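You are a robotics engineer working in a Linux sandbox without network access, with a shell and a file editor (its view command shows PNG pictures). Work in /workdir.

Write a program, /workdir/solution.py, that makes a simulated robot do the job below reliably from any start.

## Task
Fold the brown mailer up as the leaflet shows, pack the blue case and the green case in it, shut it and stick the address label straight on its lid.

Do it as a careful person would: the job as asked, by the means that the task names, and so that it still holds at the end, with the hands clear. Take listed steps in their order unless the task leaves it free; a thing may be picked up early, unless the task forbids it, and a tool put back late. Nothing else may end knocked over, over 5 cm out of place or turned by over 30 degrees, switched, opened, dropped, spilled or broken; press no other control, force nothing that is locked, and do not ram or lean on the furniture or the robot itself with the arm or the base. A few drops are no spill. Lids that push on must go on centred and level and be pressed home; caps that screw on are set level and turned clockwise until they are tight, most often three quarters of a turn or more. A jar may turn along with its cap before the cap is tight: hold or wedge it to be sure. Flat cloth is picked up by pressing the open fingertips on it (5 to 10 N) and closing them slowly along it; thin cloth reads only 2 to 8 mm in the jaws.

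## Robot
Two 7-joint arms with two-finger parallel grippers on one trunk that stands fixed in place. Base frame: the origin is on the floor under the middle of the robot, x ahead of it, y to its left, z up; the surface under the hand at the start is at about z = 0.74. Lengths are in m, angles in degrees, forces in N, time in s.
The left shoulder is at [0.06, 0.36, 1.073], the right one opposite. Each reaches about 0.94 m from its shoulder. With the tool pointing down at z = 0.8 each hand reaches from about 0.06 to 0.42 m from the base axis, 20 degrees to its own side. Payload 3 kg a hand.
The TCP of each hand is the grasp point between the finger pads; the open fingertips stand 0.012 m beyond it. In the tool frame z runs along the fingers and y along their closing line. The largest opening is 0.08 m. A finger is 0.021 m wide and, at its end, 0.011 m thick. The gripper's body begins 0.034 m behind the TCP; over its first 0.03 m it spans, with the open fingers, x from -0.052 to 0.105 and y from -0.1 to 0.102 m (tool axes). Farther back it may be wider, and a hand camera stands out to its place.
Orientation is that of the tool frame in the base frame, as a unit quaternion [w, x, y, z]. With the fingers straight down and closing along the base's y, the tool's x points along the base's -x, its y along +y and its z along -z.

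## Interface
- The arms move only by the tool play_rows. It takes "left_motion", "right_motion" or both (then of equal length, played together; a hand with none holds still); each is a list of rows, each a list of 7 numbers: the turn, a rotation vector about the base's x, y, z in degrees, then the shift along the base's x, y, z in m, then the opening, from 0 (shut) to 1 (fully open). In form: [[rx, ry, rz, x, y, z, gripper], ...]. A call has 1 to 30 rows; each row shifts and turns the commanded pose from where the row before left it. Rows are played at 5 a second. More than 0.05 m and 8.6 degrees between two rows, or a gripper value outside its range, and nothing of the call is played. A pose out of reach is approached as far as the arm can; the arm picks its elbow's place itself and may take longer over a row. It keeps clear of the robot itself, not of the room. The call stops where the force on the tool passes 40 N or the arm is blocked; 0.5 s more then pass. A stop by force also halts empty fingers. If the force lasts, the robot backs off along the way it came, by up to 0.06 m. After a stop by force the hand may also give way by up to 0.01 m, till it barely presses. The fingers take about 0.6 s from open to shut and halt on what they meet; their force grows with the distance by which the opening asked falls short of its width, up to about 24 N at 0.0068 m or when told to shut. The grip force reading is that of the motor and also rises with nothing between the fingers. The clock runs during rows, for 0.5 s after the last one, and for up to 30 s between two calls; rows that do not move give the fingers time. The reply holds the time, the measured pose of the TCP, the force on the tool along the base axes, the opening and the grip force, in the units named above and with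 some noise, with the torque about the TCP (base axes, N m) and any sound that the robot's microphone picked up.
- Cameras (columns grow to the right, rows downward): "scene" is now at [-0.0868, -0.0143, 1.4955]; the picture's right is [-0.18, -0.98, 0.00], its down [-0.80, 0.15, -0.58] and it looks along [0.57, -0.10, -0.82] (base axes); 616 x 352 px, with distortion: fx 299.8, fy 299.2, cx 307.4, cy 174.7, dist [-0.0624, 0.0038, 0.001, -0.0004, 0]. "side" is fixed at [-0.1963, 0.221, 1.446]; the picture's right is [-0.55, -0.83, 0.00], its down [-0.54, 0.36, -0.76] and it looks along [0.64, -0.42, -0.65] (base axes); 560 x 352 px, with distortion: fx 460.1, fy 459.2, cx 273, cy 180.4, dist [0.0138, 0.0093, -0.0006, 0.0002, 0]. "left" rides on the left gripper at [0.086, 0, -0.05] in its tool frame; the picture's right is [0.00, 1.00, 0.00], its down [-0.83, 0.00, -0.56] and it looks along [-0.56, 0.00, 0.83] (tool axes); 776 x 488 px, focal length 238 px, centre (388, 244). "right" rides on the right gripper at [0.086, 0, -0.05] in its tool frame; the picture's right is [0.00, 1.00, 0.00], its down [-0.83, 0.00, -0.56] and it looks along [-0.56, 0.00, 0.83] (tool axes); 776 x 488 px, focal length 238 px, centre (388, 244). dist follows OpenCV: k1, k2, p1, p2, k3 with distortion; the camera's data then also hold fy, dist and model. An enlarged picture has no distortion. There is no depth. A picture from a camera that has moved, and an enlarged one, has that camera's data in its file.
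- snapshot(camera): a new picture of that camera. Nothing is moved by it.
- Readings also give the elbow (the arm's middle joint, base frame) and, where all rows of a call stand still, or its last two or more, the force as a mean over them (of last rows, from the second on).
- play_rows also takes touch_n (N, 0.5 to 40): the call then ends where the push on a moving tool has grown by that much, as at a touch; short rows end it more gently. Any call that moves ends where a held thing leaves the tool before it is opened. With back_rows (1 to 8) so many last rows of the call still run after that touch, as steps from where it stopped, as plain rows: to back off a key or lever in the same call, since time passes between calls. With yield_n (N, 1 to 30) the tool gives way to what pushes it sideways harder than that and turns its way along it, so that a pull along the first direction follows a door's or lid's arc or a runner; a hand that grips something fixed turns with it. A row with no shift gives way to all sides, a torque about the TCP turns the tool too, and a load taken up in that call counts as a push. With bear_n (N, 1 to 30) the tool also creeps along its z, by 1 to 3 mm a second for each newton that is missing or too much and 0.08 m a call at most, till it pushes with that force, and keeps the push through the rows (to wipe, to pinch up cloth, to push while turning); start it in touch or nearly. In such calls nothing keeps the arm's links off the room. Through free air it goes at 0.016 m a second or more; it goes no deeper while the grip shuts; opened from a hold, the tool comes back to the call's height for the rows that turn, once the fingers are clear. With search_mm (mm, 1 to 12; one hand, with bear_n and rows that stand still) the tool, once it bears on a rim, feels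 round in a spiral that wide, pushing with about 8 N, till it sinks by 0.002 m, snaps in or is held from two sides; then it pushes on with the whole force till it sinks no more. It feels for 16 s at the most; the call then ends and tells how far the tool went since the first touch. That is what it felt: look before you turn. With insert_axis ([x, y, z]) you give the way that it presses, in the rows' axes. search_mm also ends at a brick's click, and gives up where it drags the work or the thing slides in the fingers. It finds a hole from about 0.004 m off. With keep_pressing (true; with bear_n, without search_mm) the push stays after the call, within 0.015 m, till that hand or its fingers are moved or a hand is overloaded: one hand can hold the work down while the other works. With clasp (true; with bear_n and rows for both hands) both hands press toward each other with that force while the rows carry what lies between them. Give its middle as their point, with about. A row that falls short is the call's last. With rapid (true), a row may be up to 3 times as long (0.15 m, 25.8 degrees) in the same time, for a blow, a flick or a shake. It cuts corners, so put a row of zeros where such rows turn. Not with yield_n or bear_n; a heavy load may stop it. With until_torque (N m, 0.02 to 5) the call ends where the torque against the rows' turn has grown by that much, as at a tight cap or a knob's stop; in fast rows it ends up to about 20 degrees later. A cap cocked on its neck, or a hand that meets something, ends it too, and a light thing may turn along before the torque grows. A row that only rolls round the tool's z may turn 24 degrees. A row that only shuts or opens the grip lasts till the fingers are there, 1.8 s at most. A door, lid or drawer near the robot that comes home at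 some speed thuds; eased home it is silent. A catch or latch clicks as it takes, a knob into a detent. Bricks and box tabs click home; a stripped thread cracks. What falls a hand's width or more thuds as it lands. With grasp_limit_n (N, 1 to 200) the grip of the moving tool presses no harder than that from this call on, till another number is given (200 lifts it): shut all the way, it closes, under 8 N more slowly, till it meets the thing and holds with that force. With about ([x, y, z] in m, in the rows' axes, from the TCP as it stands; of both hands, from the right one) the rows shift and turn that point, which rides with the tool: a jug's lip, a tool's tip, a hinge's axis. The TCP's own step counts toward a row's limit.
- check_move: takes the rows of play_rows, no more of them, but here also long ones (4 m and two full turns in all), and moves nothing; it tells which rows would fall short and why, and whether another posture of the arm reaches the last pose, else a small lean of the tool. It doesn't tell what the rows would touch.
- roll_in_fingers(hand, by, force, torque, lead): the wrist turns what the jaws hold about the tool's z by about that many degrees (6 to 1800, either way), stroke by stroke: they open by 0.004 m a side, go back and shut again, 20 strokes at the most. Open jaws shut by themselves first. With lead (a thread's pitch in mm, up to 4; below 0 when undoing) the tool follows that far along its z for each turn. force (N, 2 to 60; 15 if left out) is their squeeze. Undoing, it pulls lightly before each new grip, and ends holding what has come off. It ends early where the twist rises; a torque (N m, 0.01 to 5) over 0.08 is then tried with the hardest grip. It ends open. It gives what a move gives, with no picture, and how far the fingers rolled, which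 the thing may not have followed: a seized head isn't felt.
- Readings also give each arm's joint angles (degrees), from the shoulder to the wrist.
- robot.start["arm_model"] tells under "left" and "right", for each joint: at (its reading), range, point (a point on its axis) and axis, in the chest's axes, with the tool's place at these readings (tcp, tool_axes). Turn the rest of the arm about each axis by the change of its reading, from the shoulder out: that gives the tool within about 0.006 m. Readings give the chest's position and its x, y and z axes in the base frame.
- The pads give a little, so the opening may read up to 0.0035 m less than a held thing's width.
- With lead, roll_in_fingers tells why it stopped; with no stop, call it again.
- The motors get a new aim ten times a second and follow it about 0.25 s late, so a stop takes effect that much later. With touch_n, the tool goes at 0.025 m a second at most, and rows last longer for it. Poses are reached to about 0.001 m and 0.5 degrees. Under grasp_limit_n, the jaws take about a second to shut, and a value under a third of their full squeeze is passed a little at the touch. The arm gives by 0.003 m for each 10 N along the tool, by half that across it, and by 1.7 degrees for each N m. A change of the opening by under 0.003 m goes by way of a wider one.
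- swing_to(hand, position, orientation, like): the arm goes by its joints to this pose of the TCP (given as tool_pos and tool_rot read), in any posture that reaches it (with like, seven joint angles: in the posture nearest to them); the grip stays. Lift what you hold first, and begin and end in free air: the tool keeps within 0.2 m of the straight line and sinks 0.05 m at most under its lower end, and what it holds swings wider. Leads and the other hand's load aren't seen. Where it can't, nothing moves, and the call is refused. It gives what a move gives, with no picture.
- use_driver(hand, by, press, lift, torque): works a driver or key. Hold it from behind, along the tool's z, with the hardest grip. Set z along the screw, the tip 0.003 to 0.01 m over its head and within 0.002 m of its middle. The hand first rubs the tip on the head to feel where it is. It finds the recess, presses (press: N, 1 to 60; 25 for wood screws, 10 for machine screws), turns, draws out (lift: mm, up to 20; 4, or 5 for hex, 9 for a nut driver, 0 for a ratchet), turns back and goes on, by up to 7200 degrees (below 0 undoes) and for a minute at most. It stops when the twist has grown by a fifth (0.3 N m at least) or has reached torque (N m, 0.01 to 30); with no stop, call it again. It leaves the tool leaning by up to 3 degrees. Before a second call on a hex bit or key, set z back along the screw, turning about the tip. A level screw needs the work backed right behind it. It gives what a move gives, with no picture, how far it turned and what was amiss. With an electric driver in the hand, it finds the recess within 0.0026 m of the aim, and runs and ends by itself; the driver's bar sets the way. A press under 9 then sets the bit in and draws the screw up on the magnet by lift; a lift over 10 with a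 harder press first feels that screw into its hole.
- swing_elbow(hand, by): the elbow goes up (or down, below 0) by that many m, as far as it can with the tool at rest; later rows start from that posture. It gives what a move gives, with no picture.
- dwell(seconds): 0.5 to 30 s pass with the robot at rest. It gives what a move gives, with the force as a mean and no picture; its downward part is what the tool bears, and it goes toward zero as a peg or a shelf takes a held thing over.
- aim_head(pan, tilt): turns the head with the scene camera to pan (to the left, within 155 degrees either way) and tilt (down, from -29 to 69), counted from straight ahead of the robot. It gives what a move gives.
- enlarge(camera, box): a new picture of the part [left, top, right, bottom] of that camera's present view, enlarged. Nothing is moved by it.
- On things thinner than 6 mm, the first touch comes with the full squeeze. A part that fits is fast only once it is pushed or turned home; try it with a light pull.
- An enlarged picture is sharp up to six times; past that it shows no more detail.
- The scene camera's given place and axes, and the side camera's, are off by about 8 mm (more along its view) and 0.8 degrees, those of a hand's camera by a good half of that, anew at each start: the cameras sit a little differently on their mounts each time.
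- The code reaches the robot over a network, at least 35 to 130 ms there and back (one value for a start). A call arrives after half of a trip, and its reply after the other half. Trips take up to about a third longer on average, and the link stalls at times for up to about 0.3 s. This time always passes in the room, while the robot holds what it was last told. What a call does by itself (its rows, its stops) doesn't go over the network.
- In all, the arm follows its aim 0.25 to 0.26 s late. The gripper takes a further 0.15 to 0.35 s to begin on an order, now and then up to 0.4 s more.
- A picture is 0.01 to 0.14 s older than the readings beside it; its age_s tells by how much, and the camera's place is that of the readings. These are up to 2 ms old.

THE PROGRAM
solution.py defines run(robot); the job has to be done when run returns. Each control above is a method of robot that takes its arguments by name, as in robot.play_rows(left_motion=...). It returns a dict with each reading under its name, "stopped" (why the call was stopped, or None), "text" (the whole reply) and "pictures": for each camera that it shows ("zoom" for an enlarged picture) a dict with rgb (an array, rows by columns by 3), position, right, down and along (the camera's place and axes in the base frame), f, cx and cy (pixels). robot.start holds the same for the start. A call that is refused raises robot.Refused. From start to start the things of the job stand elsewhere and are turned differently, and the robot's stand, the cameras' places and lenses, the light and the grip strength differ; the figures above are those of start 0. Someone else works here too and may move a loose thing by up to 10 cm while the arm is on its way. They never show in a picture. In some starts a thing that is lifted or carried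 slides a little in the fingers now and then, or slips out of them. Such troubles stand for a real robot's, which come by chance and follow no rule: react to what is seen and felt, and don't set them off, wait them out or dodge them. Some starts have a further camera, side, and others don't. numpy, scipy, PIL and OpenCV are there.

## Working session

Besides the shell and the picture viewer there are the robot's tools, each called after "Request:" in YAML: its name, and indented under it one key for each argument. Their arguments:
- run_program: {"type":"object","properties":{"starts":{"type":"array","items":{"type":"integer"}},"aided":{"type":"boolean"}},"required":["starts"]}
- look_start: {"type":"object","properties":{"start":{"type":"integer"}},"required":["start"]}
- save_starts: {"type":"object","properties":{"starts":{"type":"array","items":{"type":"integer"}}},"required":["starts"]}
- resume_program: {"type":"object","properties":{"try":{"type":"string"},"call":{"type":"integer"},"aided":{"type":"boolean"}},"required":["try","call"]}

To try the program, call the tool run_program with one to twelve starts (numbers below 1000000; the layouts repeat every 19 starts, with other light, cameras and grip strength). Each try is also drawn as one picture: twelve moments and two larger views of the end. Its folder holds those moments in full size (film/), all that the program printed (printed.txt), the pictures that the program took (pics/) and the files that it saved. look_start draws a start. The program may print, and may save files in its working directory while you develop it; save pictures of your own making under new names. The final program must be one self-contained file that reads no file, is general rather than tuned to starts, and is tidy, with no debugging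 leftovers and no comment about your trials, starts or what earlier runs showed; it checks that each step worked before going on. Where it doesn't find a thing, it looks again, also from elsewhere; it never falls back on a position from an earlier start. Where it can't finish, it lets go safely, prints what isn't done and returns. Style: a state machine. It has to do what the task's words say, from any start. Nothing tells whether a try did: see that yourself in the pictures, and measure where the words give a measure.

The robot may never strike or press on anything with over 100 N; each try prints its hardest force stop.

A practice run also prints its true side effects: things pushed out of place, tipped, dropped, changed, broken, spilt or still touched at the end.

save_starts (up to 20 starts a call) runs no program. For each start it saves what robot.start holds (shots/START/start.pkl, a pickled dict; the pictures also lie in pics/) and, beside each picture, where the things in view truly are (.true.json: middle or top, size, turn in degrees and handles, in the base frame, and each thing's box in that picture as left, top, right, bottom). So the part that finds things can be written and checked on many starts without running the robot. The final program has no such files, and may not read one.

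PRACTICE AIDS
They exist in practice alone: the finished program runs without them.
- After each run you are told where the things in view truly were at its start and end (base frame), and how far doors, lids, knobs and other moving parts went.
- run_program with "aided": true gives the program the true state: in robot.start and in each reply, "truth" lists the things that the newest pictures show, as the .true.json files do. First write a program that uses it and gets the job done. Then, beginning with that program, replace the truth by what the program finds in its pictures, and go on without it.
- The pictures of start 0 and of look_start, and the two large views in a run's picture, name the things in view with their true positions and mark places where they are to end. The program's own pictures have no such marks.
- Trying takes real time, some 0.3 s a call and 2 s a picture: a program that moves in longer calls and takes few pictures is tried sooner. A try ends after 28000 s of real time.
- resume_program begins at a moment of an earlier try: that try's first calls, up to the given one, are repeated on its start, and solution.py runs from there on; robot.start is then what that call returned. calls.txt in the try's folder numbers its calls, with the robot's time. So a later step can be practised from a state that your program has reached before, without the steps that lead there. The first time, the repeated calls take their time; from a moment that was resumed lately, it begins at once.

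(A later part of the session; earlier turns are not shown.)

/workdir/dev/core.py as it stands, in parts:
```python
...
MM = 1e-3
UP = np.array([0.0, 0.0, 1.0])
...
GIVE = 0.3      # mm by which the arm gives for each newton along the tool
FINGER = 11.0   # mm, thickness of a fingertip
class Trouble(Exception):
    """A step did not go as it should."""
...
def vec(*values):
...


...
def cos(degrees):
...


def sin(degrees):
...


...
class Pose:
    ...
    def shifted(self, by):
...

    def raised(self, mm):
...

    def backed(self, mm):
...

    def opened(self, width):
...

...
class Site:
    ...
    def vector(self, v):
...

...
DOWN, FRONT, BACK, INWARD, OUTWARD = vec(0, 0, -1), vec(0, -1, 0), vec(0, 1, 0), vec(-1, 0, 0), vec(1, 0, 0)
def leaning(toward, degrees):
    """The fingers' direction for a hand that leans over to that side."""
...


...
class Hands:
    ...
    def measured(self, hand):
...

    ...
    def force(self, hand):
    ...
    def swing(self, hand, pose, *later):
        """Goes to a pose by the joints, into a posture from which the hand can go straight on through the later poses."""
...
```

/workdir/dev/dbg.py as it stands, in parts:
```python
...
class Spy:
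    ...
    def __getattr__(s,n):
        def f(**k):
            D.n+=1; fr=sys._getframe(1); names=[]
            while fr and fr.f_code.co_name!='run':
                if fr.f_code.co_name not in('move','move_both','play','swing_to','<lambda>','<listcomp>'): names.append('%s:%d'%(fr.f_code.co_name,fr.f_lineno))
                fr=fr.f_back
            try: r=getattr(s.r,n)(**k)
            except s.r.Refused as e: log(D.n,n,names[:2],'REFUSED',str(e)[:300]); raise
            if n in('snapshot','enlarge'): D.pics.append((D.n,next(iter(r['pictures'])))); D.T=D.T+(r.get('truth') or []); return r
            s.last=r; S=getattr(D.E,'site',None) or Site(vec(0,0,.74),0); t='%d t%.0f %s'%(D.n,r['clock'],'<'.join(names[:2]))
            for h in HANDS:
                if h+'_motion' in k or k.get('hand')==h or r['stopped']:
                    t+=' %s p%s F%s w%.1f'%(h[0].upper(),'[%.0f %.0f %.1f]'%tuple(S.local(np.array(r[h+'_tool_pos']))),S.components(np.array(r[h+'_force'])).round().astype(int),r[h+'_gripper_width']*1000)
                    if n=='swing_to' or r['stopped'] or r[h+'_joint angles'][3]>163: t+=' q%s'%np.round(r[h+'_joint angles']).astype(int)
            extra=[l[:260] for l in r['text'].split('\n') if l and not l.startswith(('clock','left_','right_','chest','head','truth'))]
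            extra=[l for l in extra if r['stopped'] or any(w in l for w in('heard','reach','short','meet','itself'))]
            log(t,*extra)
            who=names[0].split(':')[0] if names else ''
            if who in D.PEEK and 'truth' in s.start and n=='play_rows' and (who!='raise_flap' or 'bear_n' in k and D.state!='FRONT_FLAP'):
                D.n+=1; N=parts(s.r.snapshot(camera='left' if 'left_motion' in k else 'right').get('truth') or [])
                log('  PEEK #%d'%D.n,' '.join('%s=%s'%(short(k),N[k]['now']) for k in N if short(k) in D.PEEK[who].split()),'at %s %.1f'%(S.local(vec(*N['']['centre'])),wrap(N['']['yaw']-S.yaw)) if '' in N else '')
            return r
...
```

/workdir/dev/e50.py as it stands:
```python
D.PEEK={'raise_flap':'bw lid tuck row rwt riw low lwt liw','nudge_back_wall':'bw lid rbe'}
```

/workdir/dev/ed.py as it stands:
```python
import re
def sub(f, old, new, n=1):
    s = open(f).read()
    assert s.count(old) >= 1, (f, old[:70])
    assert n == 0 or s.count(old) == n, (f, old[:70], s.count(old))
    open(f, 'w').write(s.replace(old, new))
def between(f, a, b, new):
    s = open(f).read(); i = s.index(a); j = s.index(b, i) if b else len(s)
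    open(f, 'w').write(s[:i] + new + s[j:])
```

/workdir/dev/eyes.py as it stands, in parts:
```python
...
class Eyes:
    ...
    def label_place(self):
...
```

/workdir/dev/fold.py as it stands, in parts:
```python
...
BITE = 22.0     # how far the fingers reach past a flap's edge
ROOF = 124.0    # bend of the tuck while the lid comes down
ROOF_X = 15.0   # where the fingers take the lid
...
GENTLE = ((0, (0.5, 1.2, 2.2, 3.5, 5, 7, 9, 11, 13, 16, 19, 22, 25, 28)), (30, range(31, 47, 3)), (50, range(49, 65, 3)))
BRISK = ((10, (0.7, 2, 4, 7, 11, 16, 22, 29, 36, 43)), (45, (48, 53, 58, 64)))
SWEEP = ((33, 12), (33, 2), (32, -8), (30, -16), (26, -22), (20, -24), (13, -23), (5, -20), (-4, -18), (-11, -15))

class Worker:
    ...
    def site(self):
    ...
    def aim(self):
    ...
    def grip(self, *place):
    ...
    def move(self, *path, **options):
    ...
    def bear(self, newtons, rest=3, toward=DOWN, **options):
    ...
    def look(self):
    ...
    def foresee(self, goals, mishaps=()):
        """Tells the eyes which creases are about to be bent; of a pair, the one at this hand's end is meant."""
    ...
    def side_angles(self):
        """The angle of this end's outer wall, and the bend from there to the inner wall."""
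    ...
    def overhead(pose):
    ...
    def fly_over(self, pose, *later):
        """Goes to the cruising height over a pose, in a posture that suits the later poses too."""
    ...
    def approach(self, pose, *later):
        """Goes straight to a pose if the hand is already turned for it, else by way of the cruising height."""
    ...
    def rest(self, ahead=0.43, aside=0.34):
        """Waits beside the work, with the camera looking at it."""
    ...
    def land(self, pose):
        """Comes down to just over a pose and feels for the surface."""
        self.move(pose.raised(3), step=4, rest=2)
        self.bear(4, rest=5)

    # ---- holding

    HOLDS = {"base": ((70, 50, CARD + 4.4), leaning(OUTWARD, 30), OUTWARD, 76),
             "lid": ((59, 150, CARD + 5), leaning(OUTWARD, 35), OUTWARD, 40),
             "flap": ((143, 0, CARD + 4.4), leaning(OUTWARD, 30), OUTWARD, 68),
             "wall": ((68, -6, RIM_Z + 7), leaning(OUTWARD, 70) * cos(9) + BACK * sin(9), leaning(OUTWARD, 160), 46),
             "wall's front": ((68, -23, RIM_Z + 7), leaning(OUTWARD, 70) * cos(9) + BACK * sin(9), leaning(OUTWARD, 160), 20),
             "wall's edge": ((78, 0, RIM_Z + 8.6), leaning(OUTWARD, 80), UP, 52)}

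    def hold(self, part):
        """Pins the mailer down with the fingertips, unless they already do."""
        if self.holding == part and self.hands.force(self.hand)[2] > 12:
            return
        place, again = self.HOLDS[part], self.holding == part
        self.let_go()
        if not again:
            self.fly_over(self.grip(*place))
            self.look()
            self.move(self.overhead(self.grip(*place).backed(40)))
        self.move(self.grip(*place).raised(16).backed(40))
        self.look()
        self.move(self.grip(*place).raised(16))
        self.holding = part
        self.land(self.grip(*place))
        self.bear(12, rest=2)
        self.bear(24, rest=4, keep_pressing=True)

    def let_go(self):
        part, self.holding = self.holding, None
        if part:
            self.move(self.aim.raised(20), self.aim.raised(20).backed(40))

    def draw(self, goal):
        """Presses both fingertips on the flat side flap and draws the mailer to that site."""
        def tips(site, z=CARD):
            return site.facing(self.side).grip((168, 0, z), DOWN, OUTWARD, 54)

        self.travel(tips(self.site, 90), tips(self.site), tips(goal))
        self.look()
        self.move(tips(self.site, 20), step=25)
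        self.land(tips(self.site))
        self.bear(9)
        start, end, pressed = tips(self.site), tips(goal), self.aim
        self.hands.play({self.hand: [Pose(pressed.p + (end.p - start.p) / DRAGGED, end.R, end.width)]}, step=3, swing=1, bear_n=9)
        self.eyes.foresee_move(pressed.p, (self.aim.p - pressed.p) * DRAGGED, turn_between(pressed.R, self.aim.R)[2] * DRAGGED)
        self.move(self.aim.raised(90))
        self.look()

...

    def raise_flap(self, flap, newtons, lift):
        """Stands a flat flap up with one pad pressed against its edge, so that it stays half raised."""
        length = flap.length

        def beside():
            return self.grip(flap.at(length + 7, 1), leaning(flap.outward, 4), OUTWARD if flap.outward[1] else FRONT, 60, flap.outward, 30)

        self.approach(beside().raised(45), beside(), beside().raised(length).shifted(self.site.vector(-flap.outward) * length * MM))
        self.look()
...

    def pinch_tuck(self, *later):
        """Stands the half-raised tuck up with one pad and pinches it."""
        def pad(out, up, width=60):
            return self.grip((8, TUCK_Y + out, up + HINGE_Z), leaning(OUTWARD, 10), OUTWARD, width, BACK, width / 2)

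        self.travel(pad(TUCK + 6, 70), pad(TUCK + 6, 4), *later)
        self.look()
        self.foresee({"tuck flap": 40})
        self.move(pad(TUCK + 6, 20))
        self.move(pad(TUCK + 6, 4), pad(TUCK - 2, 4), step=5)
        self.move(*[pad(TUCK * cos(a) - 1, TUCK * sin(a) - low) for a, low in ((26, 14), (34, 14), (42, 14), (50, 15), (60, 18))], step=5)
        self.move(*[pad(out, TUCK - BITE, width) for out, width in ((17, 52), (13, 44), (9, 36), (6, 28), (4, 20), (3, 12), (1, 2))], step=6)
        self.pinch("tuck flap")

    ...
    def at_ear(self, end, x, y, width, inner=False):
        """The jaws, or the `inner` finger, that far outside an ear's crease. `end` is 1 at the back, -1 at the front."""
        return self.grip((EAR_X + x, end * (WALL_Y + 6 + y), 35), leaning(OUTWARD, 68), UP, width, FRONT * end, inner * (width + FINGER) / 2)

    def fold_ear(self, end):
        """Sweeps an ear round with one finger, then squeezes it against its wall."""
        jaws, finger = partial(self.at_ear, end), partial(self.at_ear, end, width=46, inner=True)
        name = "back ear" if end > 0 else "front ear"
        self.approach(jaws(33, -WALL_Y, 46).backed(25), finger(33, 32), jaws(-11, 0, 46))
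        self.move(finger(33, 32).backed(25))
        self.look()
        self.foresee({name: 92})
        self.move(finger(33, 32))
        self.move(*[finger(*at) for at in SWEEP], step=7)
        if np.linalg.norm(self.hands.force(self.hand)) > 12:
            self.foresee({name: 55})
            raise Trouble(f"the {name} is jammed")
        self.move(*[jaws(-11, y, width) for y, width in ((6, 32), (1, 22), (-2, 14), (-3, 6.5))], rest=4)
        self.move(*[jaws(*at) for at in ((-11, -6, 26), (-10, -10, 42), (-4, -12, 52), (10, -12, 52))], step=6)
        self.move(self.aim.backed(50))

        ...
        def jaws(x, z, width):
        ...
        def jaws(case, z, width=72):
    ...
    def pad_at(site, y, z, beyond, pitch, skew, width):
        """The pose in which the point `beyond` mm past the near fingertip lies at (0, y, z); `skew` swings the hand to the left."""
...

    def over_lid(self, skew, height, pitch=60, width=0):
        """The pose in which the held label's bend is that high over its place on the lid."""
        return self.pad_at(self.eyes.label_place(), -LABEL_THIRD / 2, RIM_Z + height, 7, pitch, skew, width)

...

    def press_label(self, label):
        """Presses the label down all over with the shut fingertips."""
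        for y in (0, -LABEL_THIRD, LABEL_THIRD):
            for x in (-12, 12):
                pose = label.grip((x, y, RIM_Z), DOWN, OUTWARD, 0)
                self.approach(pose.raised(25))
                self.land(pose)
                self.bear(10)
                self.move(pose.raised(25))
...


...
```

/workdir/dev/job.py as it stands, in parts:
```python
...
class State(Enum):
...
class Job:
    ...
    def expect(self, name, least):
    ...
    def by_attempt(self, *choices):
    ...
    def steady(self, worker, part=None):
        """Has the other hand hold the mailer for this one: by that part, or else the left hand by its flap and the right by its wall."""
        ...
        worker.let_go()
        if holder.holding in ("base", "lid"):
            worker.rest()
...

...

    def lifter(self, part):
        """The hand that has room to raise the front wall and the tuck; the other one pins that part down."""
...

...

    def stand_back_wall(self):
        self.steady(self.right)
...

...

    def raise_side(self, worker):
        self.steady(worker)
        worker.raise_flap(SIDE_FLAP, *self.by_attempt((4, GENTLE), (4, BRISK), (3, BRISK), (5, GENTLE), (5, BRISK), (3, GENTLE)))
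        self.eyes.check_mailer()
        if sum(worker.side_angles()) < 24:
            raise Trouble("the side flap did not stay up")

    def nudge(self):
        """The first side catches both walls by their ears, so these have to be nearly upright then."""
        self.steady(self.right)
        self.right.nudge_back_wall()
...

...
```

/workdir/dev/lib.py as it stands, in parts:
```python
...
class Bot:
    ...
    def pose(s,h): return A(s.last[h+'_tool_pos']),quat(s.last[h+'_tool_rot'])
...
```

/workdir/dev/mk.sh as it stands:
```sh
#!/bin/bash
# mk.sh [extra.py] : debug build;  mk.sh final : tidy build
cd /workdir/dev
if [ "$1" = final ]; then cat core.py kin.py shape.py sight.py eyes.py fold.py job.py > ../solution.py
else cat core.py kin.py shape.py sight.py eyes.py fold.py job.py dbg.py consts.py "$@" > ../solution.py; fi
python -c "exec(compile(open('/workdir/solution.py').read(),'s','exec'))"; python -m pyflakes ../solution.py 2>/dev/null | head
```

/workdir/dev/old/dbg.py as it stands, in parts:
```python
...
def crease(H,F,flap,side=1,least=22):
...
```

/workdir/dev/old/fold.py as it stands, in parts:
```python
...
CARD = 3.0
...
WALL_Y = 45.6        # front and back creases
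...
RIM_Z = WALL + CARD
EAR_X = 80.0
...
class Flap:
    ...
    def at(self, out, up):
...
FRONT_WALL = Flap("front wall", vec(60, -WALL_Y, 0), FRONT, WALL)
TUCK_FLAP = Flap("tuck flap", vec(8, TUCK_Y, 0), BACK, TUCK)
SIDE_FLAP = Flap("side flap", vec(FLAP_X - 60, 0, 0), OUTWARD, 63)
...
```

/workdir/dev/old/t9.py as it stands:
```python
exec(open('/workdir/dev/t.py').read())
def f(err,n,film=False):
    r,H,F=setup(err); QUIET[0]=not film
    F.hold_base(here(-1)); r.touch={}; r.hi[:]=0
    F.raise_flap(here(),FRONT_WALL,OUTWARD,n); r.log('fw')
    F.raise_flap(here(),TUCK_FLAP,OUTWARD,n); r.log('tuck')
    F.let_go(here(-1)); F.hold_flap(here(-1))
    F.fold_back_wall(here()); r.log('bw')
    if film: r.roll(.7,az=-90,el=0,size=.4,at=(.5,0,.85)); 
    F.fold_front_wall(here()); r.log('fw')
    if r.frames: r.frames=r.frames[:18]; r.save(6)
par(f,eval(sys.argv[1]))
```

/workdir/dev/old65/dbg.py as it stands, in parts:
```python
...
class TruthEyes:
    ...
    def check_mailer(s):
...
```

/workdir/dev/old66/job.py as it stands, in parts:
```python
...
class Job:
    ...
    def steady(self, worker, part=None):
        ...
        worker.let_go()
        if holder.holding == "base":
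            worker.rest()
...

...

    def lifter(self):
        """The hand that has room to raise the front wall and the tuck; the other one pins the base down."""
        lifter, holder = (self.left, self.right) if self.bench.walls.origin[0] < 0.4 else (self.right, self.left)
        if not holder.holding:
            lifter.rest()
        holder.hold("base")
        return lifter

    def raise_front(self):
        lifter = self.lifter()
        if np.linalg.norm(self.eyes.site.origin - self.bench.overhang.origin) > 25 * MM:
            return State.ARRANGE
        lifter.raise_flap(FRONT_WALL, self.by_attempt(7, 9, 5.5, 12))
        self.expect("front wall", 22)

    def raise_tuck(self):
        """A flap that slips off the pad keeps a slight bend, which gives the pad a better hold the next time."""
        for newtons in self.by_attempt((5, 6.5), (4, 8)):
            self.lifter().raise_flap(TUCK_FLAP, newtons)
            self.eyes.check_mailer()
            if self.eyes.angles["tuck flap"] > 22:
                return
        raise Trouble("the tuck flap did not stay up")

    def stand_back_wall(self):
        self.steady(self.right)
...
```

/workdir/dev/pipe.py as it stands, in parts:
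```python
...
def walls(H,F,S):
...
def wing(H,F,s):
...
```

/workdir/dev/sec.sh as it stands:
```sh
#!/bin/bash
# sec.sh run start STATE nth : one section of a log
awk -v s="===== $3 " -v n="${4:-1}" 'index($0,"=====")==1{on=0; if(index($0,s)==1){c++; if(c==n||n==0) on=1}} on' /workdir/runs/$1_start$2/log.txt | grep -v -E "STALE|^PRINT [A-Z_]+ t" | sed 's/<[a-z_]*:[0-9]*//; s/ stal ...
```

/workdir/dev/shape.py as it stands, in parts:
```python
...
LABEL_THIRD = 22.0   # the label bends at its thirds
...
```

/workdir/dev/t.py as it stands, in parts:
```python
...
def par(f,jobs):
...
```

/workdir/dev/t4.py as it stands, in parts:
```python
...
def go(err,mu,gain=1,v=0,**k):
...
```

```bash
cd /workdir/dev; cat > /tmp/e.py <<'EOF'
from ed import *
# ears: wrist higher while the hand is far out
sub('fold.py','''        """The jaws, or the `inner` finger, that far outside an ear's crease. `end` is 1 at the back, -1 at the front."""
        return self.grip((EAR_X + x, end * (WALL_Y + 6 + y), 35), leaning(OUTWARD, 68), UP, width, FRONT * end, inner * (width + FINGER) / 2)''',
'''        """The jaws, or the `inner` finger, that far outside an ear's crease. `end` is 1 at the back, -1 at the front.

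        Far in, the hand lies low to pass the lid's wing; far out, it is steeper to keep the wrist over the things on the bench.
        """
        along = leaning(OUTWARD, np.interp(x, [-11, 26], [67.5, 60]))
        return self.grip((EAR_X + x, end * (WALL_Y + 6 + y), 35), along, UP, width, FRONT * end, inner * (width + FINGER) / 2)''')
sub('fold.py','''for at in ((-11, -6, 26), (-10, -10, 42), (-4, -12, 52), (10, -12, 52))], step=6)
        self.move(self.aim.backed(50))''','''for at in ((-11, -6, 26), (-10, -10, 42), (-4, -12, 52), (10, -12, 52))], step=6)
        self.move(jaws(26, -12, 52), jaws(26, -12, 52).backed(35), step=20)''')
sub('fold.py','''             "lid": ((59, 150, CARD + 5), leaning(OUTWARD, 35), OUTWARD, 40),
''','')
between('fold.py','    def hold(self, part):','    def draw(self, goal):','''    def hold(self, part):
        """Pins the mailer down with the fingertips, unless they already do."""
        if self.holding == part and self.hands.force(self.hand)[2] > 12:
            return
        place, again = self.HOLDS[part], self.holding == part
        self.let_go()
        if not again:
            self.fly_over(self.grip(*place))
            self.look()
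            self.move(self.overhead(self.off(part, self.grip(*place))))
        self.move(self.off(part, self.grip(*place)))
        self.look()
        self.move(self.grip(*place).raised(16))
        self.holding = part
        self.land(self.grip(*place))
        self.bear(12, rest=2)
        self.bear(24, rest=4, keep_pressing=True)

    @staticmethod
    def off(part, pose):
        """Where the hand comes down to a hold, or goes up from it, clear of the lid's wing."""
        return pose.raised(18).backed(20 if part == "wall's edge" else 40)

    def let_go(self):
        part, self.holding = self.holding, None
        if part:
            self.move(self.aim.raised(18), self.off(part, self.aim))

''')
between('fold.py','    def raise_flap(self, flap, newtons, lift):','    def pinch_tuck','''    def seat_pad(self, beside, inward, newtons):
        """Feels for the table beside a flap, then for the flap's edge, and presses one pad against it."""
        self.land(beside)
        support = self.hands.force(self.hand)[2]
        self.move(self.aim.raised(GIVE * support + 0.5) if support > 2 else beside.raised(-2), rest=1)
        for _ in range(4):
            before = self.hands.measured(self.hand).p
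            self.bear(3.5, rest=6, toward=inward)
            if (self.hands.measured(self.hand).p - before) @ inward < 1.2 * MM:
                break
        for seating in (9, 2.5) if support > 2 else ():
            self.bear(seating, rest=4)
        self.bear(newtons, rest=4, toward=inward)
        return self.aim

    def raise_flap(self, flap, newtons, lift=GENTLE, coax=False):
        """Stands a flat flap up with one pad pressed against its edge, so that it stays half raised.

        A flap that was pressed flat gives the pad little hold. Coaxed up a little and let down gently, it stays just off the table.
        """
        length = flap.length

        def beside():
            return self.grip(flap.at(length + 7, 1), leaning(flap.outward, 4), OUTWARD if flap.outward[1] else FRONT, 60, flap.outward, 30)

        def arc(angle, beyond=0.0):
            radius = length + beyond
            return start.raised(radius * sin(angle)).shifted(inward * (length - radius * cos(angle)) * MM)

        self.approach(beside().raised(45), beside(), beside().raised(length).shifted(self.site.vector(-flap.outward) * length * MM))
        self.look()
        self.move(beside().raised(17))
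        self.foresee(flap.raised)
        inward = self.site.vector(-flap.outward)
        if coax:
            start = self.seat_pad(beside(), inward, 5)
            self.move(*map(arc, COAXING), bear_n=5, insert_axis=inward.tolist())
            self.move(self.aim.shifted(-inward * 4 * MM), step=1.5)
        start = self.seat_pad(beside(), inward, newtons)
        for slope, angles in lift:
            push = inward * cos(slope) - UP * sin(slope)
            self.move(*map(arc, angles), bear_n=newtons, insert_axis=push.tolist())
            crept = self.aim.p - arc(angles[-1]).p
            if crept @ push > 10 * MM:
                return self.move(self.aim.raised(25).shifted(-inward * 15 * MM))
            start = start.shifted(crept)
        self.move(arc(74, -1), arc(84, -1), step=6)
        self.move(arc(70, 5), arc(55, 14), arc(55, 14).raised(15), step=20)

''')
sub('fold.py','SWEEP = (','COAXING = (0.5, 1.2, 2.2, 3.5, 5, 7, 9, 11, 9, 7, 5, 4, 3.3, 3.3)\nSWEEP = (')
between('fold.py','    def over_lid(self','    def press_label','''    def over_lid(self, skew, slope, pitch=60):
        """The pose in which the held label's far end is at its place on the lid, and the label rises from there at that slope."""
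        return self.pad_at(self.eyes.label_place(), LABEL_THIRD * (1.5 - 2 * cos(slope)), RIM_Z + 2 * LABEL_THIRD * sin(slope), 7, pitch, skew, 0)

    def label_way(self, skew):
        first, last = (self.over_lid(skew, *ROLLING[end]) for end in (0, -1))
        return [first.raised(70), first, last, last.raised(170)]

    def lay_label(self, skew):
        """Rolls the label down on the lid from its far end, pins it with one finger and draws the other off the glue."""
        def open_to(width, staying, rest):
            """Opens the fingers while the far one (1) or the near one (-1) stays where it is."""
            shift = -staying * across * (width - self.aim.width) / 2 * MM
            self.move(self.aim.shifted(shift).opened(width), rest=rest, bear_n=8, insert_axis=DOWN.tolist())

        self.move(self.aim.shifted(vec(0, 0.04, 0.03)), patience=0)
        self.hands.swing(self.hand, *self.label_way(skew))
        with suppress(Lost):
            self.look()
        self.move(self.over_lid(skew, *ROLLING[0]).raised(20), step=15, patience=0)
        self.look()
        self.move(*[self.over_lid(skew, *stage) for stage in ROLLING], step=4, swing=4, patience=0)
        self.bear(3, rest=6)
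        self.bear(8, rest=4)
        across = self.site.vector((0, sin(ROLLING[-1][1]), cos(ROLLING[-1][1])))
        for width in (3.5, 10):
            open_to(width, -1, 7)
        for width in (16, 22, 30, 38, 48, 60):
            open_to(width, 1, 2)
        self.move(self.aim.raised(40), step=5)

''')
sub('fold.py','SWEEP = (','ROLLING = ((65, 60), (50, 62), (38, 72), (27, 86), (17, 100), (9, 112), (4, 112))  # slopes of the label and of the fingers\nSWEEP = (')
between('job.py','    def lifter(self, part):','    def stand_back_wall','''    def lifter(self):
        """The hand that has room to raise the front wall and the tuck; the other one pins the base down."""
        lifter, holder = (self.left, self.right) if self.bench.walls.origin[0] < 0.4 else (self.right, self.left)
        if holder.holding != "base":
            lifter.rest()
        holder.hold("base")
        return lifter

    def raise_front(self):
        lifter = self.lifter()
        if np.linalg.norm(self.eyes.site.origin - self.bench.overhang.origin) > 25 * MM:
            return State.ARRANGE
        lifter.raise_flap(FRONT_WALL, self.by_attempt(7, 9, 5.5, 12))
        self.expect("front wall", 22)

    def raise_tuck(self):
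        """At first the lid rises with the tuck; each lift weakens the tuck's crease, till it takes the whole bend."""
        for newtons in self.by_attempt((5, 6.5, 6.5), (4, 8, 5)):
            self.lifter().raise_flap(TUCK_FLAP, newtons)
            self.eyes.check_mailer()
            if self.eyes.angles["tuck flap"] > 22:
                return
        raise Trouble("the tuck flap did not stay up")

''')
sub('job.py','if holder.holding in ("base", "lid"):','if holder.holding == "base":')
between('job.py','    def raise_side(self, worker):','    def nudge(self):','''    def raise_side(self, worker):
        self.steady(worker)
        for again in (False, True):
            worker.raise_flap(SIDE_FLAP, *self.by_attempt((4, GENTLE), (5, GENTLE), (4, BRISK)), coax=again or worker is self.left)
            self.eyes.check_mailer()
            if sum(worker.side_angles()) > 24:
                return
        raise Trouble("the side flap did not stay up")

''')
sub('dbg.py',"for w in('heard','reach','short','meet','itself')","for w in('heard','reach','short','meet','itself','lean','hardest','touch')")
EOF
PYTHONPATH=. python /tmp/e.py; cat t5.py; grep -h -i -o ".\{60\}leant.\{100\}" /workdir/runs/067_start*/*.txt | head -5; ls /workdir/runs/067_start5
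```

```text
from t4 import *
def go2(err,mu,gain,tuck,lid): go(err,mu,gain,0,tuck=tuck,lid=lid)
par(go2,[((0,0,0),.85,1,66,42),((0,-3,0),1.1,1,54,44)])
 turn about the tool's z of: [220.0, -100.0] the left wrist leant on something, up to 53 N hardest press of base, trunk or arm so far: 49 N stops so far: 2, the hard
a turn about the tool's z of: [180.0, 0.0] the left forearm leant on something, up to 4 N stops so far: 1, the hardest at 40 N stopped in row 5 (right hand): the for
turn about the tool's z of: [100.0, -220.0] the right wrist leant on something, up to 36 N stops so far: 3, the hardest at 40 N stopped in row 3 (right hand): the ar
turn about the tool's z of: [100.0, -220.0] the right wrist leant on something, up to 26 N stops so far: 4, the hardest at 40 N stopped in row 3 (right hand): the ar
 turn about the tool's z of: [90.0, -220.0] the right wrist leant on something, up to 24 N stops so far: 5, the hardest at 40 N stopped in row 3 (right hand): the ar
calls.txt
film
film.png
log.txt
looks.pkl
pics
printed.txt
solution.py
```

```bash
cd /workdir/dev; cat t4.py; (timeout 500 python t9.py ear "[((0,0,0),.85,80,1),((2,2,1),1.0,84,1),((-2.5,-2,-1),.85,76,1),((-2.5,0,0),.85,88,1),((0,0,0),.85,80,-1),((2,-2,1),1.0,80,-1)]")
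```

```text
from t import *
import mock
def tip(r):
    m,d=r.m,r.d; b=m.body('tuck').id; B=m.body('base').id
    p=d.xpos[b]+d.xmat[b].reshape(3,3)@[0,.242,0]; return (d.xmat[B].reshape(3,3).T@(p-d.xpos[B])*1000)[1:]+[0,1.5]
def make(err=(0,0,0),mu=.85,gain=1,tuck=52,lid=-5,**k):
    mock.MU[0]=mu
    S=dict(fw=76,bw=76,lid=lid,tuck=tuck,rfe=88,lfe=88,rbe=88,lbe=88,row=47,low=47,rwt=47,lwt=47,riw=58,liw=58,rw=97,lw=97)
    r,L,R=setup(err,sets=S,now=dict(fw=89,bw=89,row=89.5,low=89.5,rwt=90,lwt=90,riw=90.5,liw=90.5),cases=[(.504,0,.7512,-90),(.504,0,.7674,-90)],gain=gain)
    r.peak[r.J.index('tuck')]=110; r.peak[r.J.index('lid')]=max(40,lid*2)
    def log(t):
        a=r.ang(); T=r.truth()[0]
        print('%-14s fw%.0f bw%.0f slope%.0f tuck%.0f tip%s box %.0f %.0f yaw%.0f tilt%.0f'%(t,a['fw'],a['bw'],a['bw']+a['lid'],a['tuck'],tip(r).round(),T['centre'][0]*1000-500,T['centre'][1]*1000,T['yaw']+90,T['tilt']),' '.join('%s:%.0f'%kv for kv in r.touch.items() if kv[1]>.5)); r.touch={}
    r.log=log; return r,L,R
def go(err,mu,gain=1,v=0,**k):
    r,L,R=make(err,mu,gain,**k); L.hold("wall's edge"); VERB[0]=v
    if R.eyes.slopes()[1]>118: R.reopen_lid(); r.log('reopened')
    back=R.tip_lid(); r.log('tipped'); 
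    mv=R.move; n=[0]
    def move(*a,**k):
        mv(*a,**k); n[0]+=1
        if n[0] in(1,2) and not v: r.log(('down','freed')[n[0]-1])
    R.move=move; R.tuck_in(*back); VERB[0]=0; r.log('in'); R.press_lid(); L.let_go(); r.step(1); r.log('end')
if __name__=='__main__': par(go,eval(sys.argv[1]))
((0, 0, 0), 0.85, 80, 1)
end        t=26 fw=83 bw=79(90) lid=3 rfe=88 rbe=89(157) lfe=-12 lbe=-12 lwt=-2 liw=2 | at 0.3 0.3 z0.1 yaw0.2 tilt0  | Lfin-liw:12 Rfin-rbe:4 Rpad-rbe:8 Rpad-bw:10
((2, 2, 1), 1.0, 84, 1)
end        t=26 fw=83 bw=78(89) lid=3 rfe=88 rbe=86(151) lfe=-12 lbe=-12 lwt=-2 liw=2 | at 0.6 0.7 z0.0 yaw0.3 tilt0  | Lfin-lwt:12 Lfin-liw:11 Rfin-rbe:4 Rpad-rbe:7 Rpad-bw:10
((-2.5, -2, -1), 0.85, 76, 1)
end        t=26 fw=83 bw=78(90) lid=3 rfe=88 rbe=92(162) lfe=-12 lbe=-12 lwt=-2 liw=2 | at -0.6 0.1 z0.0 yaw-0.1 tilt0  | Lfin-liw:12 Rfin-rbe:4 Rpad-rbe:7 Rpad-bw:10
((-2.5, 0, 0), 0.85, 88, 1)
end        t=26 fw=83 bw=82(95) lid=3 rfe=88 rbe=92(162) lfe=-12 lbe=-12 lwt=-2 liw=2 | at 1.1 0.4 z0.1 yaw0.4 tilt0  | Lfin-liw:13 Rfin-rbe:5 Rpad-rbe:7 Rpad-bw:9
((0, 0, 0), 0.85, 80, -1)
end        t=26 fw=81(91) bw=80 lid=3 rfe=89(157) rbe=-12 lfe=-12 lbe=-12 lwt=-2 liw=2 | at -1.1 0.2 z0.1 yaw-0.3 tilt0  | Lfin-liw:12 Rfin-rfe:4 Rpad-rfe:8 Rpad-fw:9
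((2, -2, 1), 1.0, 80, -1)
end        t=26 fw=80(90) bw=80 lid=3 rfe=83(147) rbe=-12 lfe=-12 lbe=-12 lwt=-2 liw=2 | at -1.5 0.4 z0.1 yaw-0.5 tilt0  | Lfin-lwt:13 Lfin-liw:7 Rfin-rfe:4 Rpad-rfe:7 Rpad-fw:11
```

```bash
cd /workdir/dev; cat > t5.py <<'EOF'
from t4 import *
import t
def go2(roof,err,mu,gain,tuck,lid):
    t.ROOF=roof; go(err,mu,gain,0,tuck=tuck,lid=lid)
par(go2,eval(sys.argv[1]))
EOF
timeout 570 python t5.py "[(r,e,.9,1,52,l) for r in (124,116,110) for e,l in (((0,0,0),-5),((0,-2.5,0),5),((0,2.5,0),0))]"; for k in 8 11 12 13 23 25; do ./sec.sh 067 $k SHUT 0 150 | grep -E "look|tip_lid|tuck_in|bear" | tail -9 | cut -c1-190 | sed 's/cpu[0-9.]* //; s/ [lr][fb]e=[0-9-]*//g; s/ [lr]\(ow\|wt\|iw\)=[0-9-]*//g'; echo; done | head -40
```

```text
(124, (0, 0, 0), 0.9, 1, 52, -5)
tipped         fw87 bw87 slope122 tuck116 tip[-24.  91.] box 0 -0 yaw0 tilt0 Lfin-lwt:6 Rfin-tuck:2 Rpad-tuck:3 Rpad-lid:2
down           fw87 bw86 slope162 tuck96 tip[-44.  37.] box 1 -0 yaw1 tilt0 Rpad-tuck:6 Lfin-lwt:7 Rpad-lid:7 Rfin-lid:6
freed          fw87 bw87 slope167 tuck95 tip[-44.  29.] box 1 -0 yaw1 tilt0 Rfin-lid:5 Rpad-tuck:1 Lfin-lwt:6
in             fw87 bw88 slope181 tuck86 tip[-43.   8.] box 1 -0 yaw1 tilt0 Rfin-lid:5 Lfin-lwt:6
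end            fw87 bw88 slope181 tuck86 tip[-43.   8.] box 1 -0 yaw1 tilt0 Lfin-lwt:6 Rfin-lid:8
(124, (0, -2.5, 0), 0.9, 1, 52, 5)
tipped         fw87 bw88 slope120 tuck113 tip[-26.  95.] box -0 0 yaw0 tilt0 Lfin-lwt:6 Rfin-tuck:1 Rpad-tuck:3 Rpad-lid:5
down           fw87 bw87 slope163 tuck96 tip[-45.  36.] box 0 -0 yaw0 tilt0 Rpad-lid:9 Rpad-tuck:5 Lfin-lwt:6 Rfin-lid:4
freed          fw87 bw88 slope168 tuck95 tip[-44.  28.] box 0 -0 yaw0 tilt0 Rfin-lid:8 Lfin-lwt:6
in             fw87 bw88 slope181 tuck86 tip[-43.   7.] box 0 -0 yaw0 tilt0 Rfin-lid:5 Lfin-lwt:6
end            fw87 bw88 slope182 tuck86 tip[-43.   6.] box 0 0 yaw0 tilt0 Lfin-lwt:6 Rfin-lid:8
(124, (0, 2.5, 0), 0.9, 1, 52, 0)
tipped         fw87 bw87 slope121 tuck120 tip[-20.  91.] box 0 -0 yaw0 tilt0 Lfin-lwt:6 Rfin-tuck:2 Rpad-tuck:3
down           fw87 bw86 slope160 tuck100 tip[-42.  40.] box 1 -0 yaw1 tilt0 Rpad-tuck:7 Lfin-lwt:7 Rpad-lid:7 Rfin-lid:7
freed          fw87 bw87 slope166 tuck95 tip[-44.  30.] box 1 -0 yaw1 tilt0 Rfin-lid:7 Rpad-lid:3 Rpad-tuck:5 Lfin-lwt:7
in             fw87 bw88 slope180 tuck86 tip[-43.   8.] box 1 -0 yaw1 tilt0 Rfin-lid:5 Lfin-lwt:6
end            fw87 bw88 slope180 tuck86 tip[-43.   9.] box 1 -0 yaw1 tilt0 Lfin-lwt:6 Rfin-lid:8
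(116, (0, 0, 0), 0.9, 1, 52, -5)
tipped         fw87 bw87 slope122 tuck108 tip[-30.  95.] box 0 -0 yaw0 tilt0 Lfin-lwt:6 Rfin-tuck:2 Rpad-tuck:3
down           fw87 bw86 slope162 tuck96 tip[-45.  37.] box 1 -0 yaw1 tilt0 Rpad-tuck:6 Lfin-lwt:7 Rpad-lid:7 Rfin-lid:6
freed          fw87 bw87 slope167 tuck95 tip[-44.  29.] box 1 -0 yaw1 tilt0 Rfin-lid:5 Lfin-lwt:6
in             fw87 bw88 slope182 tuck84 tip[-43.   5.] box 1 -0 yaw1 tilt0 Rfin-lid:5 Lfin-lwt:6
end            fw87 bw88 slope182 tuck84 tip[-43.   5.] box 1 -0 yaw1 tilt0 Lfin-lwt:6 Rfin-lid:8
(116, (0, -2.5, 0), 0.9, 1, 52, 5)
tipped         fw87 bw88 slope120 tuck105 tip[-32.  99.] box -0 0 yaw0 tilt0 Lfin-lwt:6 Rfin-tuck:1 Rpad-tuck:3 Rpad-lid:4
down           fw87 bw87 slope162 tuck97 tip[-45.  36.] box 0 -0 yaw0 tilt0 Rpad-lid:6 Rpad-tuck:5 Lfin-lwt:6 Rfin-lid:3
freed          fw87 bw88 slope168 tuck95 tip[-44.  28.] box 0 -0 yaw0 tilt0 Rfin-lid:4 Lfin-lwt:6
in             fw87 bw88 slope182 tuck84 tip[-43.   5.] box 0 -0 yaw0 tilt0 Rfin-lid:7 Lfin-lwt:6
end            fw87 bw88 slope183 tuck84 tip[-43.   4.] box 0 0 yaw0 tilt0 Lfin-lwt:6 Rfin-lid:8
(116, (0, 2.5, 0), 0.9, 1, 52, 0)
tipped         fw87 bw87 slope121 tuck112 tip[-27.  95.] box 0 -0 yaw0 tilt0 Lfin-lwt:6 Rfin-tuck:2 Rpad-tuck:3
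down           fw87 bw86 slope160 tuck99 tip[-43.  40.] box 1 -0 yaw1 tilt0 Rpad-tuck:7 Lfin-lwt:7 Rpad-lid:7 Rfin-lid:7
freed          fw87 bw87 slope166 tuck95 tip[-44.  30.] box 1 -0 yaw1 tilt0 Rfin-lid:7 Rpad-lid:3 Rpad-tuck:5 Lfin-lwt:6
in             fw87 bw88 slope181 tuck85 tip[-43.   8.] box 1 -0 yaw1 tilt0 Rfin-lid:5 Lfin-lwt:6
end            fw87 bw88 slope181 tuck85 tip[-43.   7.] box 1 -0 yaw1 tilt0 Lfin-lwt:6 Rfin-lid:8
(110, (0, 0, 0), 0.9, 1, 52, -5)
tipped         fw87 bw87 slope122 tuck101 tip[-35.  99.] box 0 -0 yaw0 tilt0 Lfin-lwt:6 Rfin-tuck:2 Rpad-tuck:3
down           fw87 bw86 slope162 tuck96 tip[-45.  37.] box 1 -0 yaw1 tilt0 Rpad-tuck:6 Lfin-lwt:6 Rfin-lid:5 Rpad-lid:7
freed          fw87 bw87 slope167 tuck94 tip[-44.  29.] box 1 -0 yaw0 tilt0 Rfin-lid:6 Lfin-lwt:6
in             fw87 bw87 slope182 tuck84 tip[-43.   5.] box 1 -0 yaw0 tilt0 Rfin-lid:5 Lfin-lwt:6
end            fw87 bw88 slope183 tuck83 tip[-43.   4.] box 1 0 yaw0 tilt0 Lfin-lwt:6 Rfin-lid:8
(110, (0, -2.5, 0), 0.9, 1, 52, 5)
tipped         fw87 bw88 slope120 tuck99 tip[-35. 103.] box -0 0 yaw0 tilt0 Lfin-lwt:6 Rfin-tuck:1 Rpad-tuck:3 Rpad-lid:2
down           fw85 bw87 slope149 tuck95 tip[-48.  59.] box 0 -0 yaw0 tilt0 Rpad-lid:15 Rpad-tuck:8 Lfin-lwt:7 Rfin-lid:3
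freed          fw85 bw85 slope150 tuck93 tip[-49.  58.] box 0 -0 yaw0 tilt0 Rfin-lid:14 Rpad-lid:13 Rpad-tuck:3 Lfin-lwt:8
TROUBLE the right hand was stopped: force
x              fw85 bw86 slope150 tuck60 tip[-70.  77.] box 0 -0 yaw0 tilt0 Rfin-lid:13 Rpad-lid:6 Lfin-lwt:6 Rfin-tuck:1
(110, (0, 2.5, 0), 0.9, 1, 52, 0)
tipped         fw87 bw87 slope121 tuck105 tip[-32.  98.] box 0 -0 yaw0 tilt0 Lfin-lwt:6 Rfin-tuck:2 Rpad-tuck:3
down           fw87 bw86 slope160 tuck97 tip[-44.  40.] box 1 -0 yaw1 tilt0 Rpad-tuck:6 Lfin-lwt:7 Rpad-lid:7 Rfin-lid:8
freed          fw87 bw86 slope166 tuck94 tip[-44.  30.] box 1 -0 yaw1 tilt0 Rfin-lid:7 Rpad-lid:3 Rpad-tuck:6 Lfin-lwt:7
in             fw87 bw87 slope182 tuck83 tip[-43.   5.] box 1 -0 yaw1 tilt0 Rfin-lid:6 Lfin-lwt:6
end            fw87 bw87 slope183 tuck83 tip[-43.   4.] box 1 -0 yaw1 tilt0 Lfin-lwt:6 Rfin-lid:8
865 t1117 tip_lid:1454 R p[14 25 127.5] F[ 0 -1  4] w49.8
866 t1119 tip_lid:1455 R p[14 22 122.4] F[-1 -4 11] w42.2
867 t1124 tuck_in:1466 R p[14 -13 85.8] F[1 0 6] w42.9
868 t1126 tuck_in:1467 R p[14 -23 84.5] F[0 3 2] w62.4
869 t1127 tuck_in:1468 R p[15 -22 81.5] F[1 0 5] w62.2
870 t1129 bear:993 R p[14 -21 76.4] F[ 1 -2 11] w62.1
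871 t1131 tuck_in:1470 R p[15 -21 87.9] F[ 0 -1  0] w62.4
872 t1132 tuck_in:1471 R p[15 -22 146.3] F[ 1  0 -1] w62.4
   look 104 #875 m0.96 @496 -87 -87.9 fw=86 bw=89 lid=96 tuck=90 llw=101 

809 t1002 tip_lid:1454 R p[15 23 127.9] F[ 1 -2  5] w50.8
810 t1003 tip_lid:1455 R p[16 23 123.0] F[ 2 -4 10] w39.1
811 t1008 tuck_in:1466 R p[15 -14 83.5] F[0 0 4] w43.7
812 t1010 tuck_in:1467 R p[14 -23 84.5] F[0 3 2] w63.2
813 t1012 tuck_in:1468 R p[14 -22 80.4] F[1 0 5] w62.9
814 t1014 bear:993 R p[14 -22 76.5] F[ 0 -1  9] w62.4
815 t1015 tuck_in:1470 R p[13 -22 88.4] F[0 0 0] w62.9
816 t1016 tuck_in:1471 R p[14 -24 148.2] F[1 0 0] w62.9
   look 98 #819 m0.96/0.96 @508 -51 -87.2 fw=86 bw=89 lid=98 tuck=90 llw=100 riw

763 t1013 tip_lid:1454 R p[14 20 127.2] F[-1 -1  4] w49.9
764 t1014 tip_lid:1455 R p[15 18 121.7] F[ 2 -4 10] w40.3
765 t1020 tuck_in:1466 R p[15 -17 83.2] F[ 1 -2  5] w43.2
766 t1022 tuck_in:1467 R p[15 -22 84.3] F[1 2 3] w61.0
767 t1023 tuck_in:1468 R p[14 -22 82.4] F[ 1 -1  4] w60.5
768 t1025 bear:993 R p[14 -23 76.6] F[ 2 -2 11] w60.1
769 t1027 tuck_in:1470 R p[16 -23 89.6] F[-1  0  0] w60.8
770 t1028 tuck_in:1471 R p[15 -23 148.0] F[-1 -1 -1] w60.8
   look 94 #773 m0.96/0.96 @499 -45 -84.4 fw=86 bw=91 lid=96 tuck=90 llw=101 riw

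889 t1168 tip_lid:1454 R p[15 22 128.2] F[ 1 -1  3] w49.3
890 t1170 tip_lid:1455 R p[14 20 121.2] F[0 1 2] w38.3
891 t1175 tuck_in:1466 R p[14 -14 85.3] F[0 0 6] w42.5
892 t1177 tuck_in:1467 R p[14 -21 86.9] F[0 4 3] w62.6
893 t1178 tuck_in:1468 R p[13 -22 82.0] F[ 1 -1  6] w61.5
894 t1181 bear:993 R p[14 -20 79.3] F[ 2 -1  9] w61.7
895 t1182 tuck_in:1470 R p[13 -22 88.8] F[0 0 0] w61.8
896 t1184 tuck_in:1471 R p[15 -23 149.1] F[-1 -1  0] w61.8
   look 106 #899 m0.96 @528 -93 -89.1 fw=86 bw=92 lid=96 tuck=90 llw=96 r
```

```bash
cd /workdir/dev; sed -i 's/^ROOF = 124.0 /ROOF = 118.0 /' fold.py; echo "D.PEEK={'raise_flap':'bw lid tuck row rwt riw low lwt liw','tip_lid':'bw lid tuck lid','tuck_in':'fw bw lid tuck llw rlw','press_lid':'fw bw lid tuck'}" > e50.py; ./mk.sh e50.py; DYAW=-3 timeout 560 python stub.py "[4,5,0,16]"
```

```text
4 t819 looks 66 ok  CLEAR l park_case leaflet/body -37; CLEAR l park_case leaflet/l7 -33; CLEAR l park_case leaflet/l6 -25; CLEAR l park_case leaflet/cam -17; CLEAR l rise leaflet/body -10; ARRANGE l rise leaflet/body -5; ARRANGE r drag q4 167; FRONT_FL r hold q4 167; PLACE r rise q4 167; TUCK_FLA l raise_flap leaflet/body -37; TUCK_FLA l raise_flap gap 4; TUCK_FLA l seat_pad gap 10; TUCK_FLA l seat_pad leaflet/body -30; BACK_WAL r let_go gap 7; BACK_WAL l rise leaflet/body 12; BACK_WAL l hold q4 167; BACK_WAL l hold pin/cam 25; BACK_WAL r pinch_tuck leaflet/body -36; BACK_WAL r pinch leaflet/body -5; BACK_WAL r draw_back_wall leaflet/body 1; BACK_WAL r crease_wall leaflet/cam 4; FRONT_WA l let_go pin/cam 25; FRONT_WA l rise pin/cam 30; FRONT_WA l rise q4 167; FRONT_WA l draw q4 167; RIGHT_EA r fold_ear leaflet/body -37; RIGHT_EA r fold_ear feeder/l6 9; NUDGE r nudge_back_wall leaflet/cam 3; LEFT_EAR l fold_ear leaflet/body -37; PACK l take_case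 leaflet/body -10; PACK l take_case leaflet/cam -17; PACK l take_case leaflet/l7 -20; PACK l take_case leaflet/l6 -25; PACK l pack_case leaflet/l7 -20; PACK l pack_case leaflet/body -36; LEFT_WIN l fold_wing leaflet/body -37; RIGHT_WI r fold_wing leaflet/body -16; LABEL r lay_label bigswing 288
5 t767 looks 62 ok  CLEAR l park_case leaflet/body -15; CLEAR l rise leaflet/body 5; TUCK_FLA l raise_flap gap 12; TUCK_FLA l seat_pad leaflet/body 12; TUCK_FLA l raise_flap leaflet/body 12; BACK_WAL r let_go gap 14; RIGHT_WA r roll_side feeder/body 12; PACK l take_case leaflet/body -10; PACK l pack_case leaflet/body -10; TUCK l hold pin/l7 29
0 t841 looks 68 ok  CLEAR l park_case leaflet/body -31; CLEAR l park_case leaflet/cam -20; CLEAR l park_case leaflet/l7 -17; CLEAR l rise leaflet/body -9; TUCK_FLA l raise_flap leaflet/body 0; TUCK_FLA l seat_pad leaflet/body 0; BACK_WAL l hold q4 167; BACK_WAL l hold pin/cam 19; BACK_WAL r pinch_tuck leaflet/body 10; FRONT_WA l let_go pin/cam 19; FRONT_WA l rise pin/cam 25; FRONT_WA l rise q4 167; RIGHT_EA r fold_ear leaflet/body -4; RIGHT_WA r roll_side feeder/body 17; LEFT_EAR l fold_ear leaflet/body -21; PACK l take_case leaflet/body -10; PACK l pack_case leaflet/body -27; PACK l take_case leaflet/cam -20; PACK l take_case leaflet/l7 -17; PACK l pack_case leaflet/cam -15; LEFT_WIN l fold_wing leaflet/body -5
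16 t804 looks 64 ok  CLEAR l park_case leaflet/body 15; CLEAR l take_case pin/body 5; CLEAR l park_case pin/body 7; TUCK_FLA r seat_pad leaflet/body 12; TUCK_FLA r raise_flap leaflet/body 12; FRONT_WA l draw pin/cam 16; FRONT_WA l hold pin/cam 14; LEFT_EAR l let_go pin/cam 14; LEFT_EAR l rise pin/cam 20; PACK l take_case leaflet/body 15; TUCK l hold pin/l7 16; LABEL l let_go pin/l7 18
```

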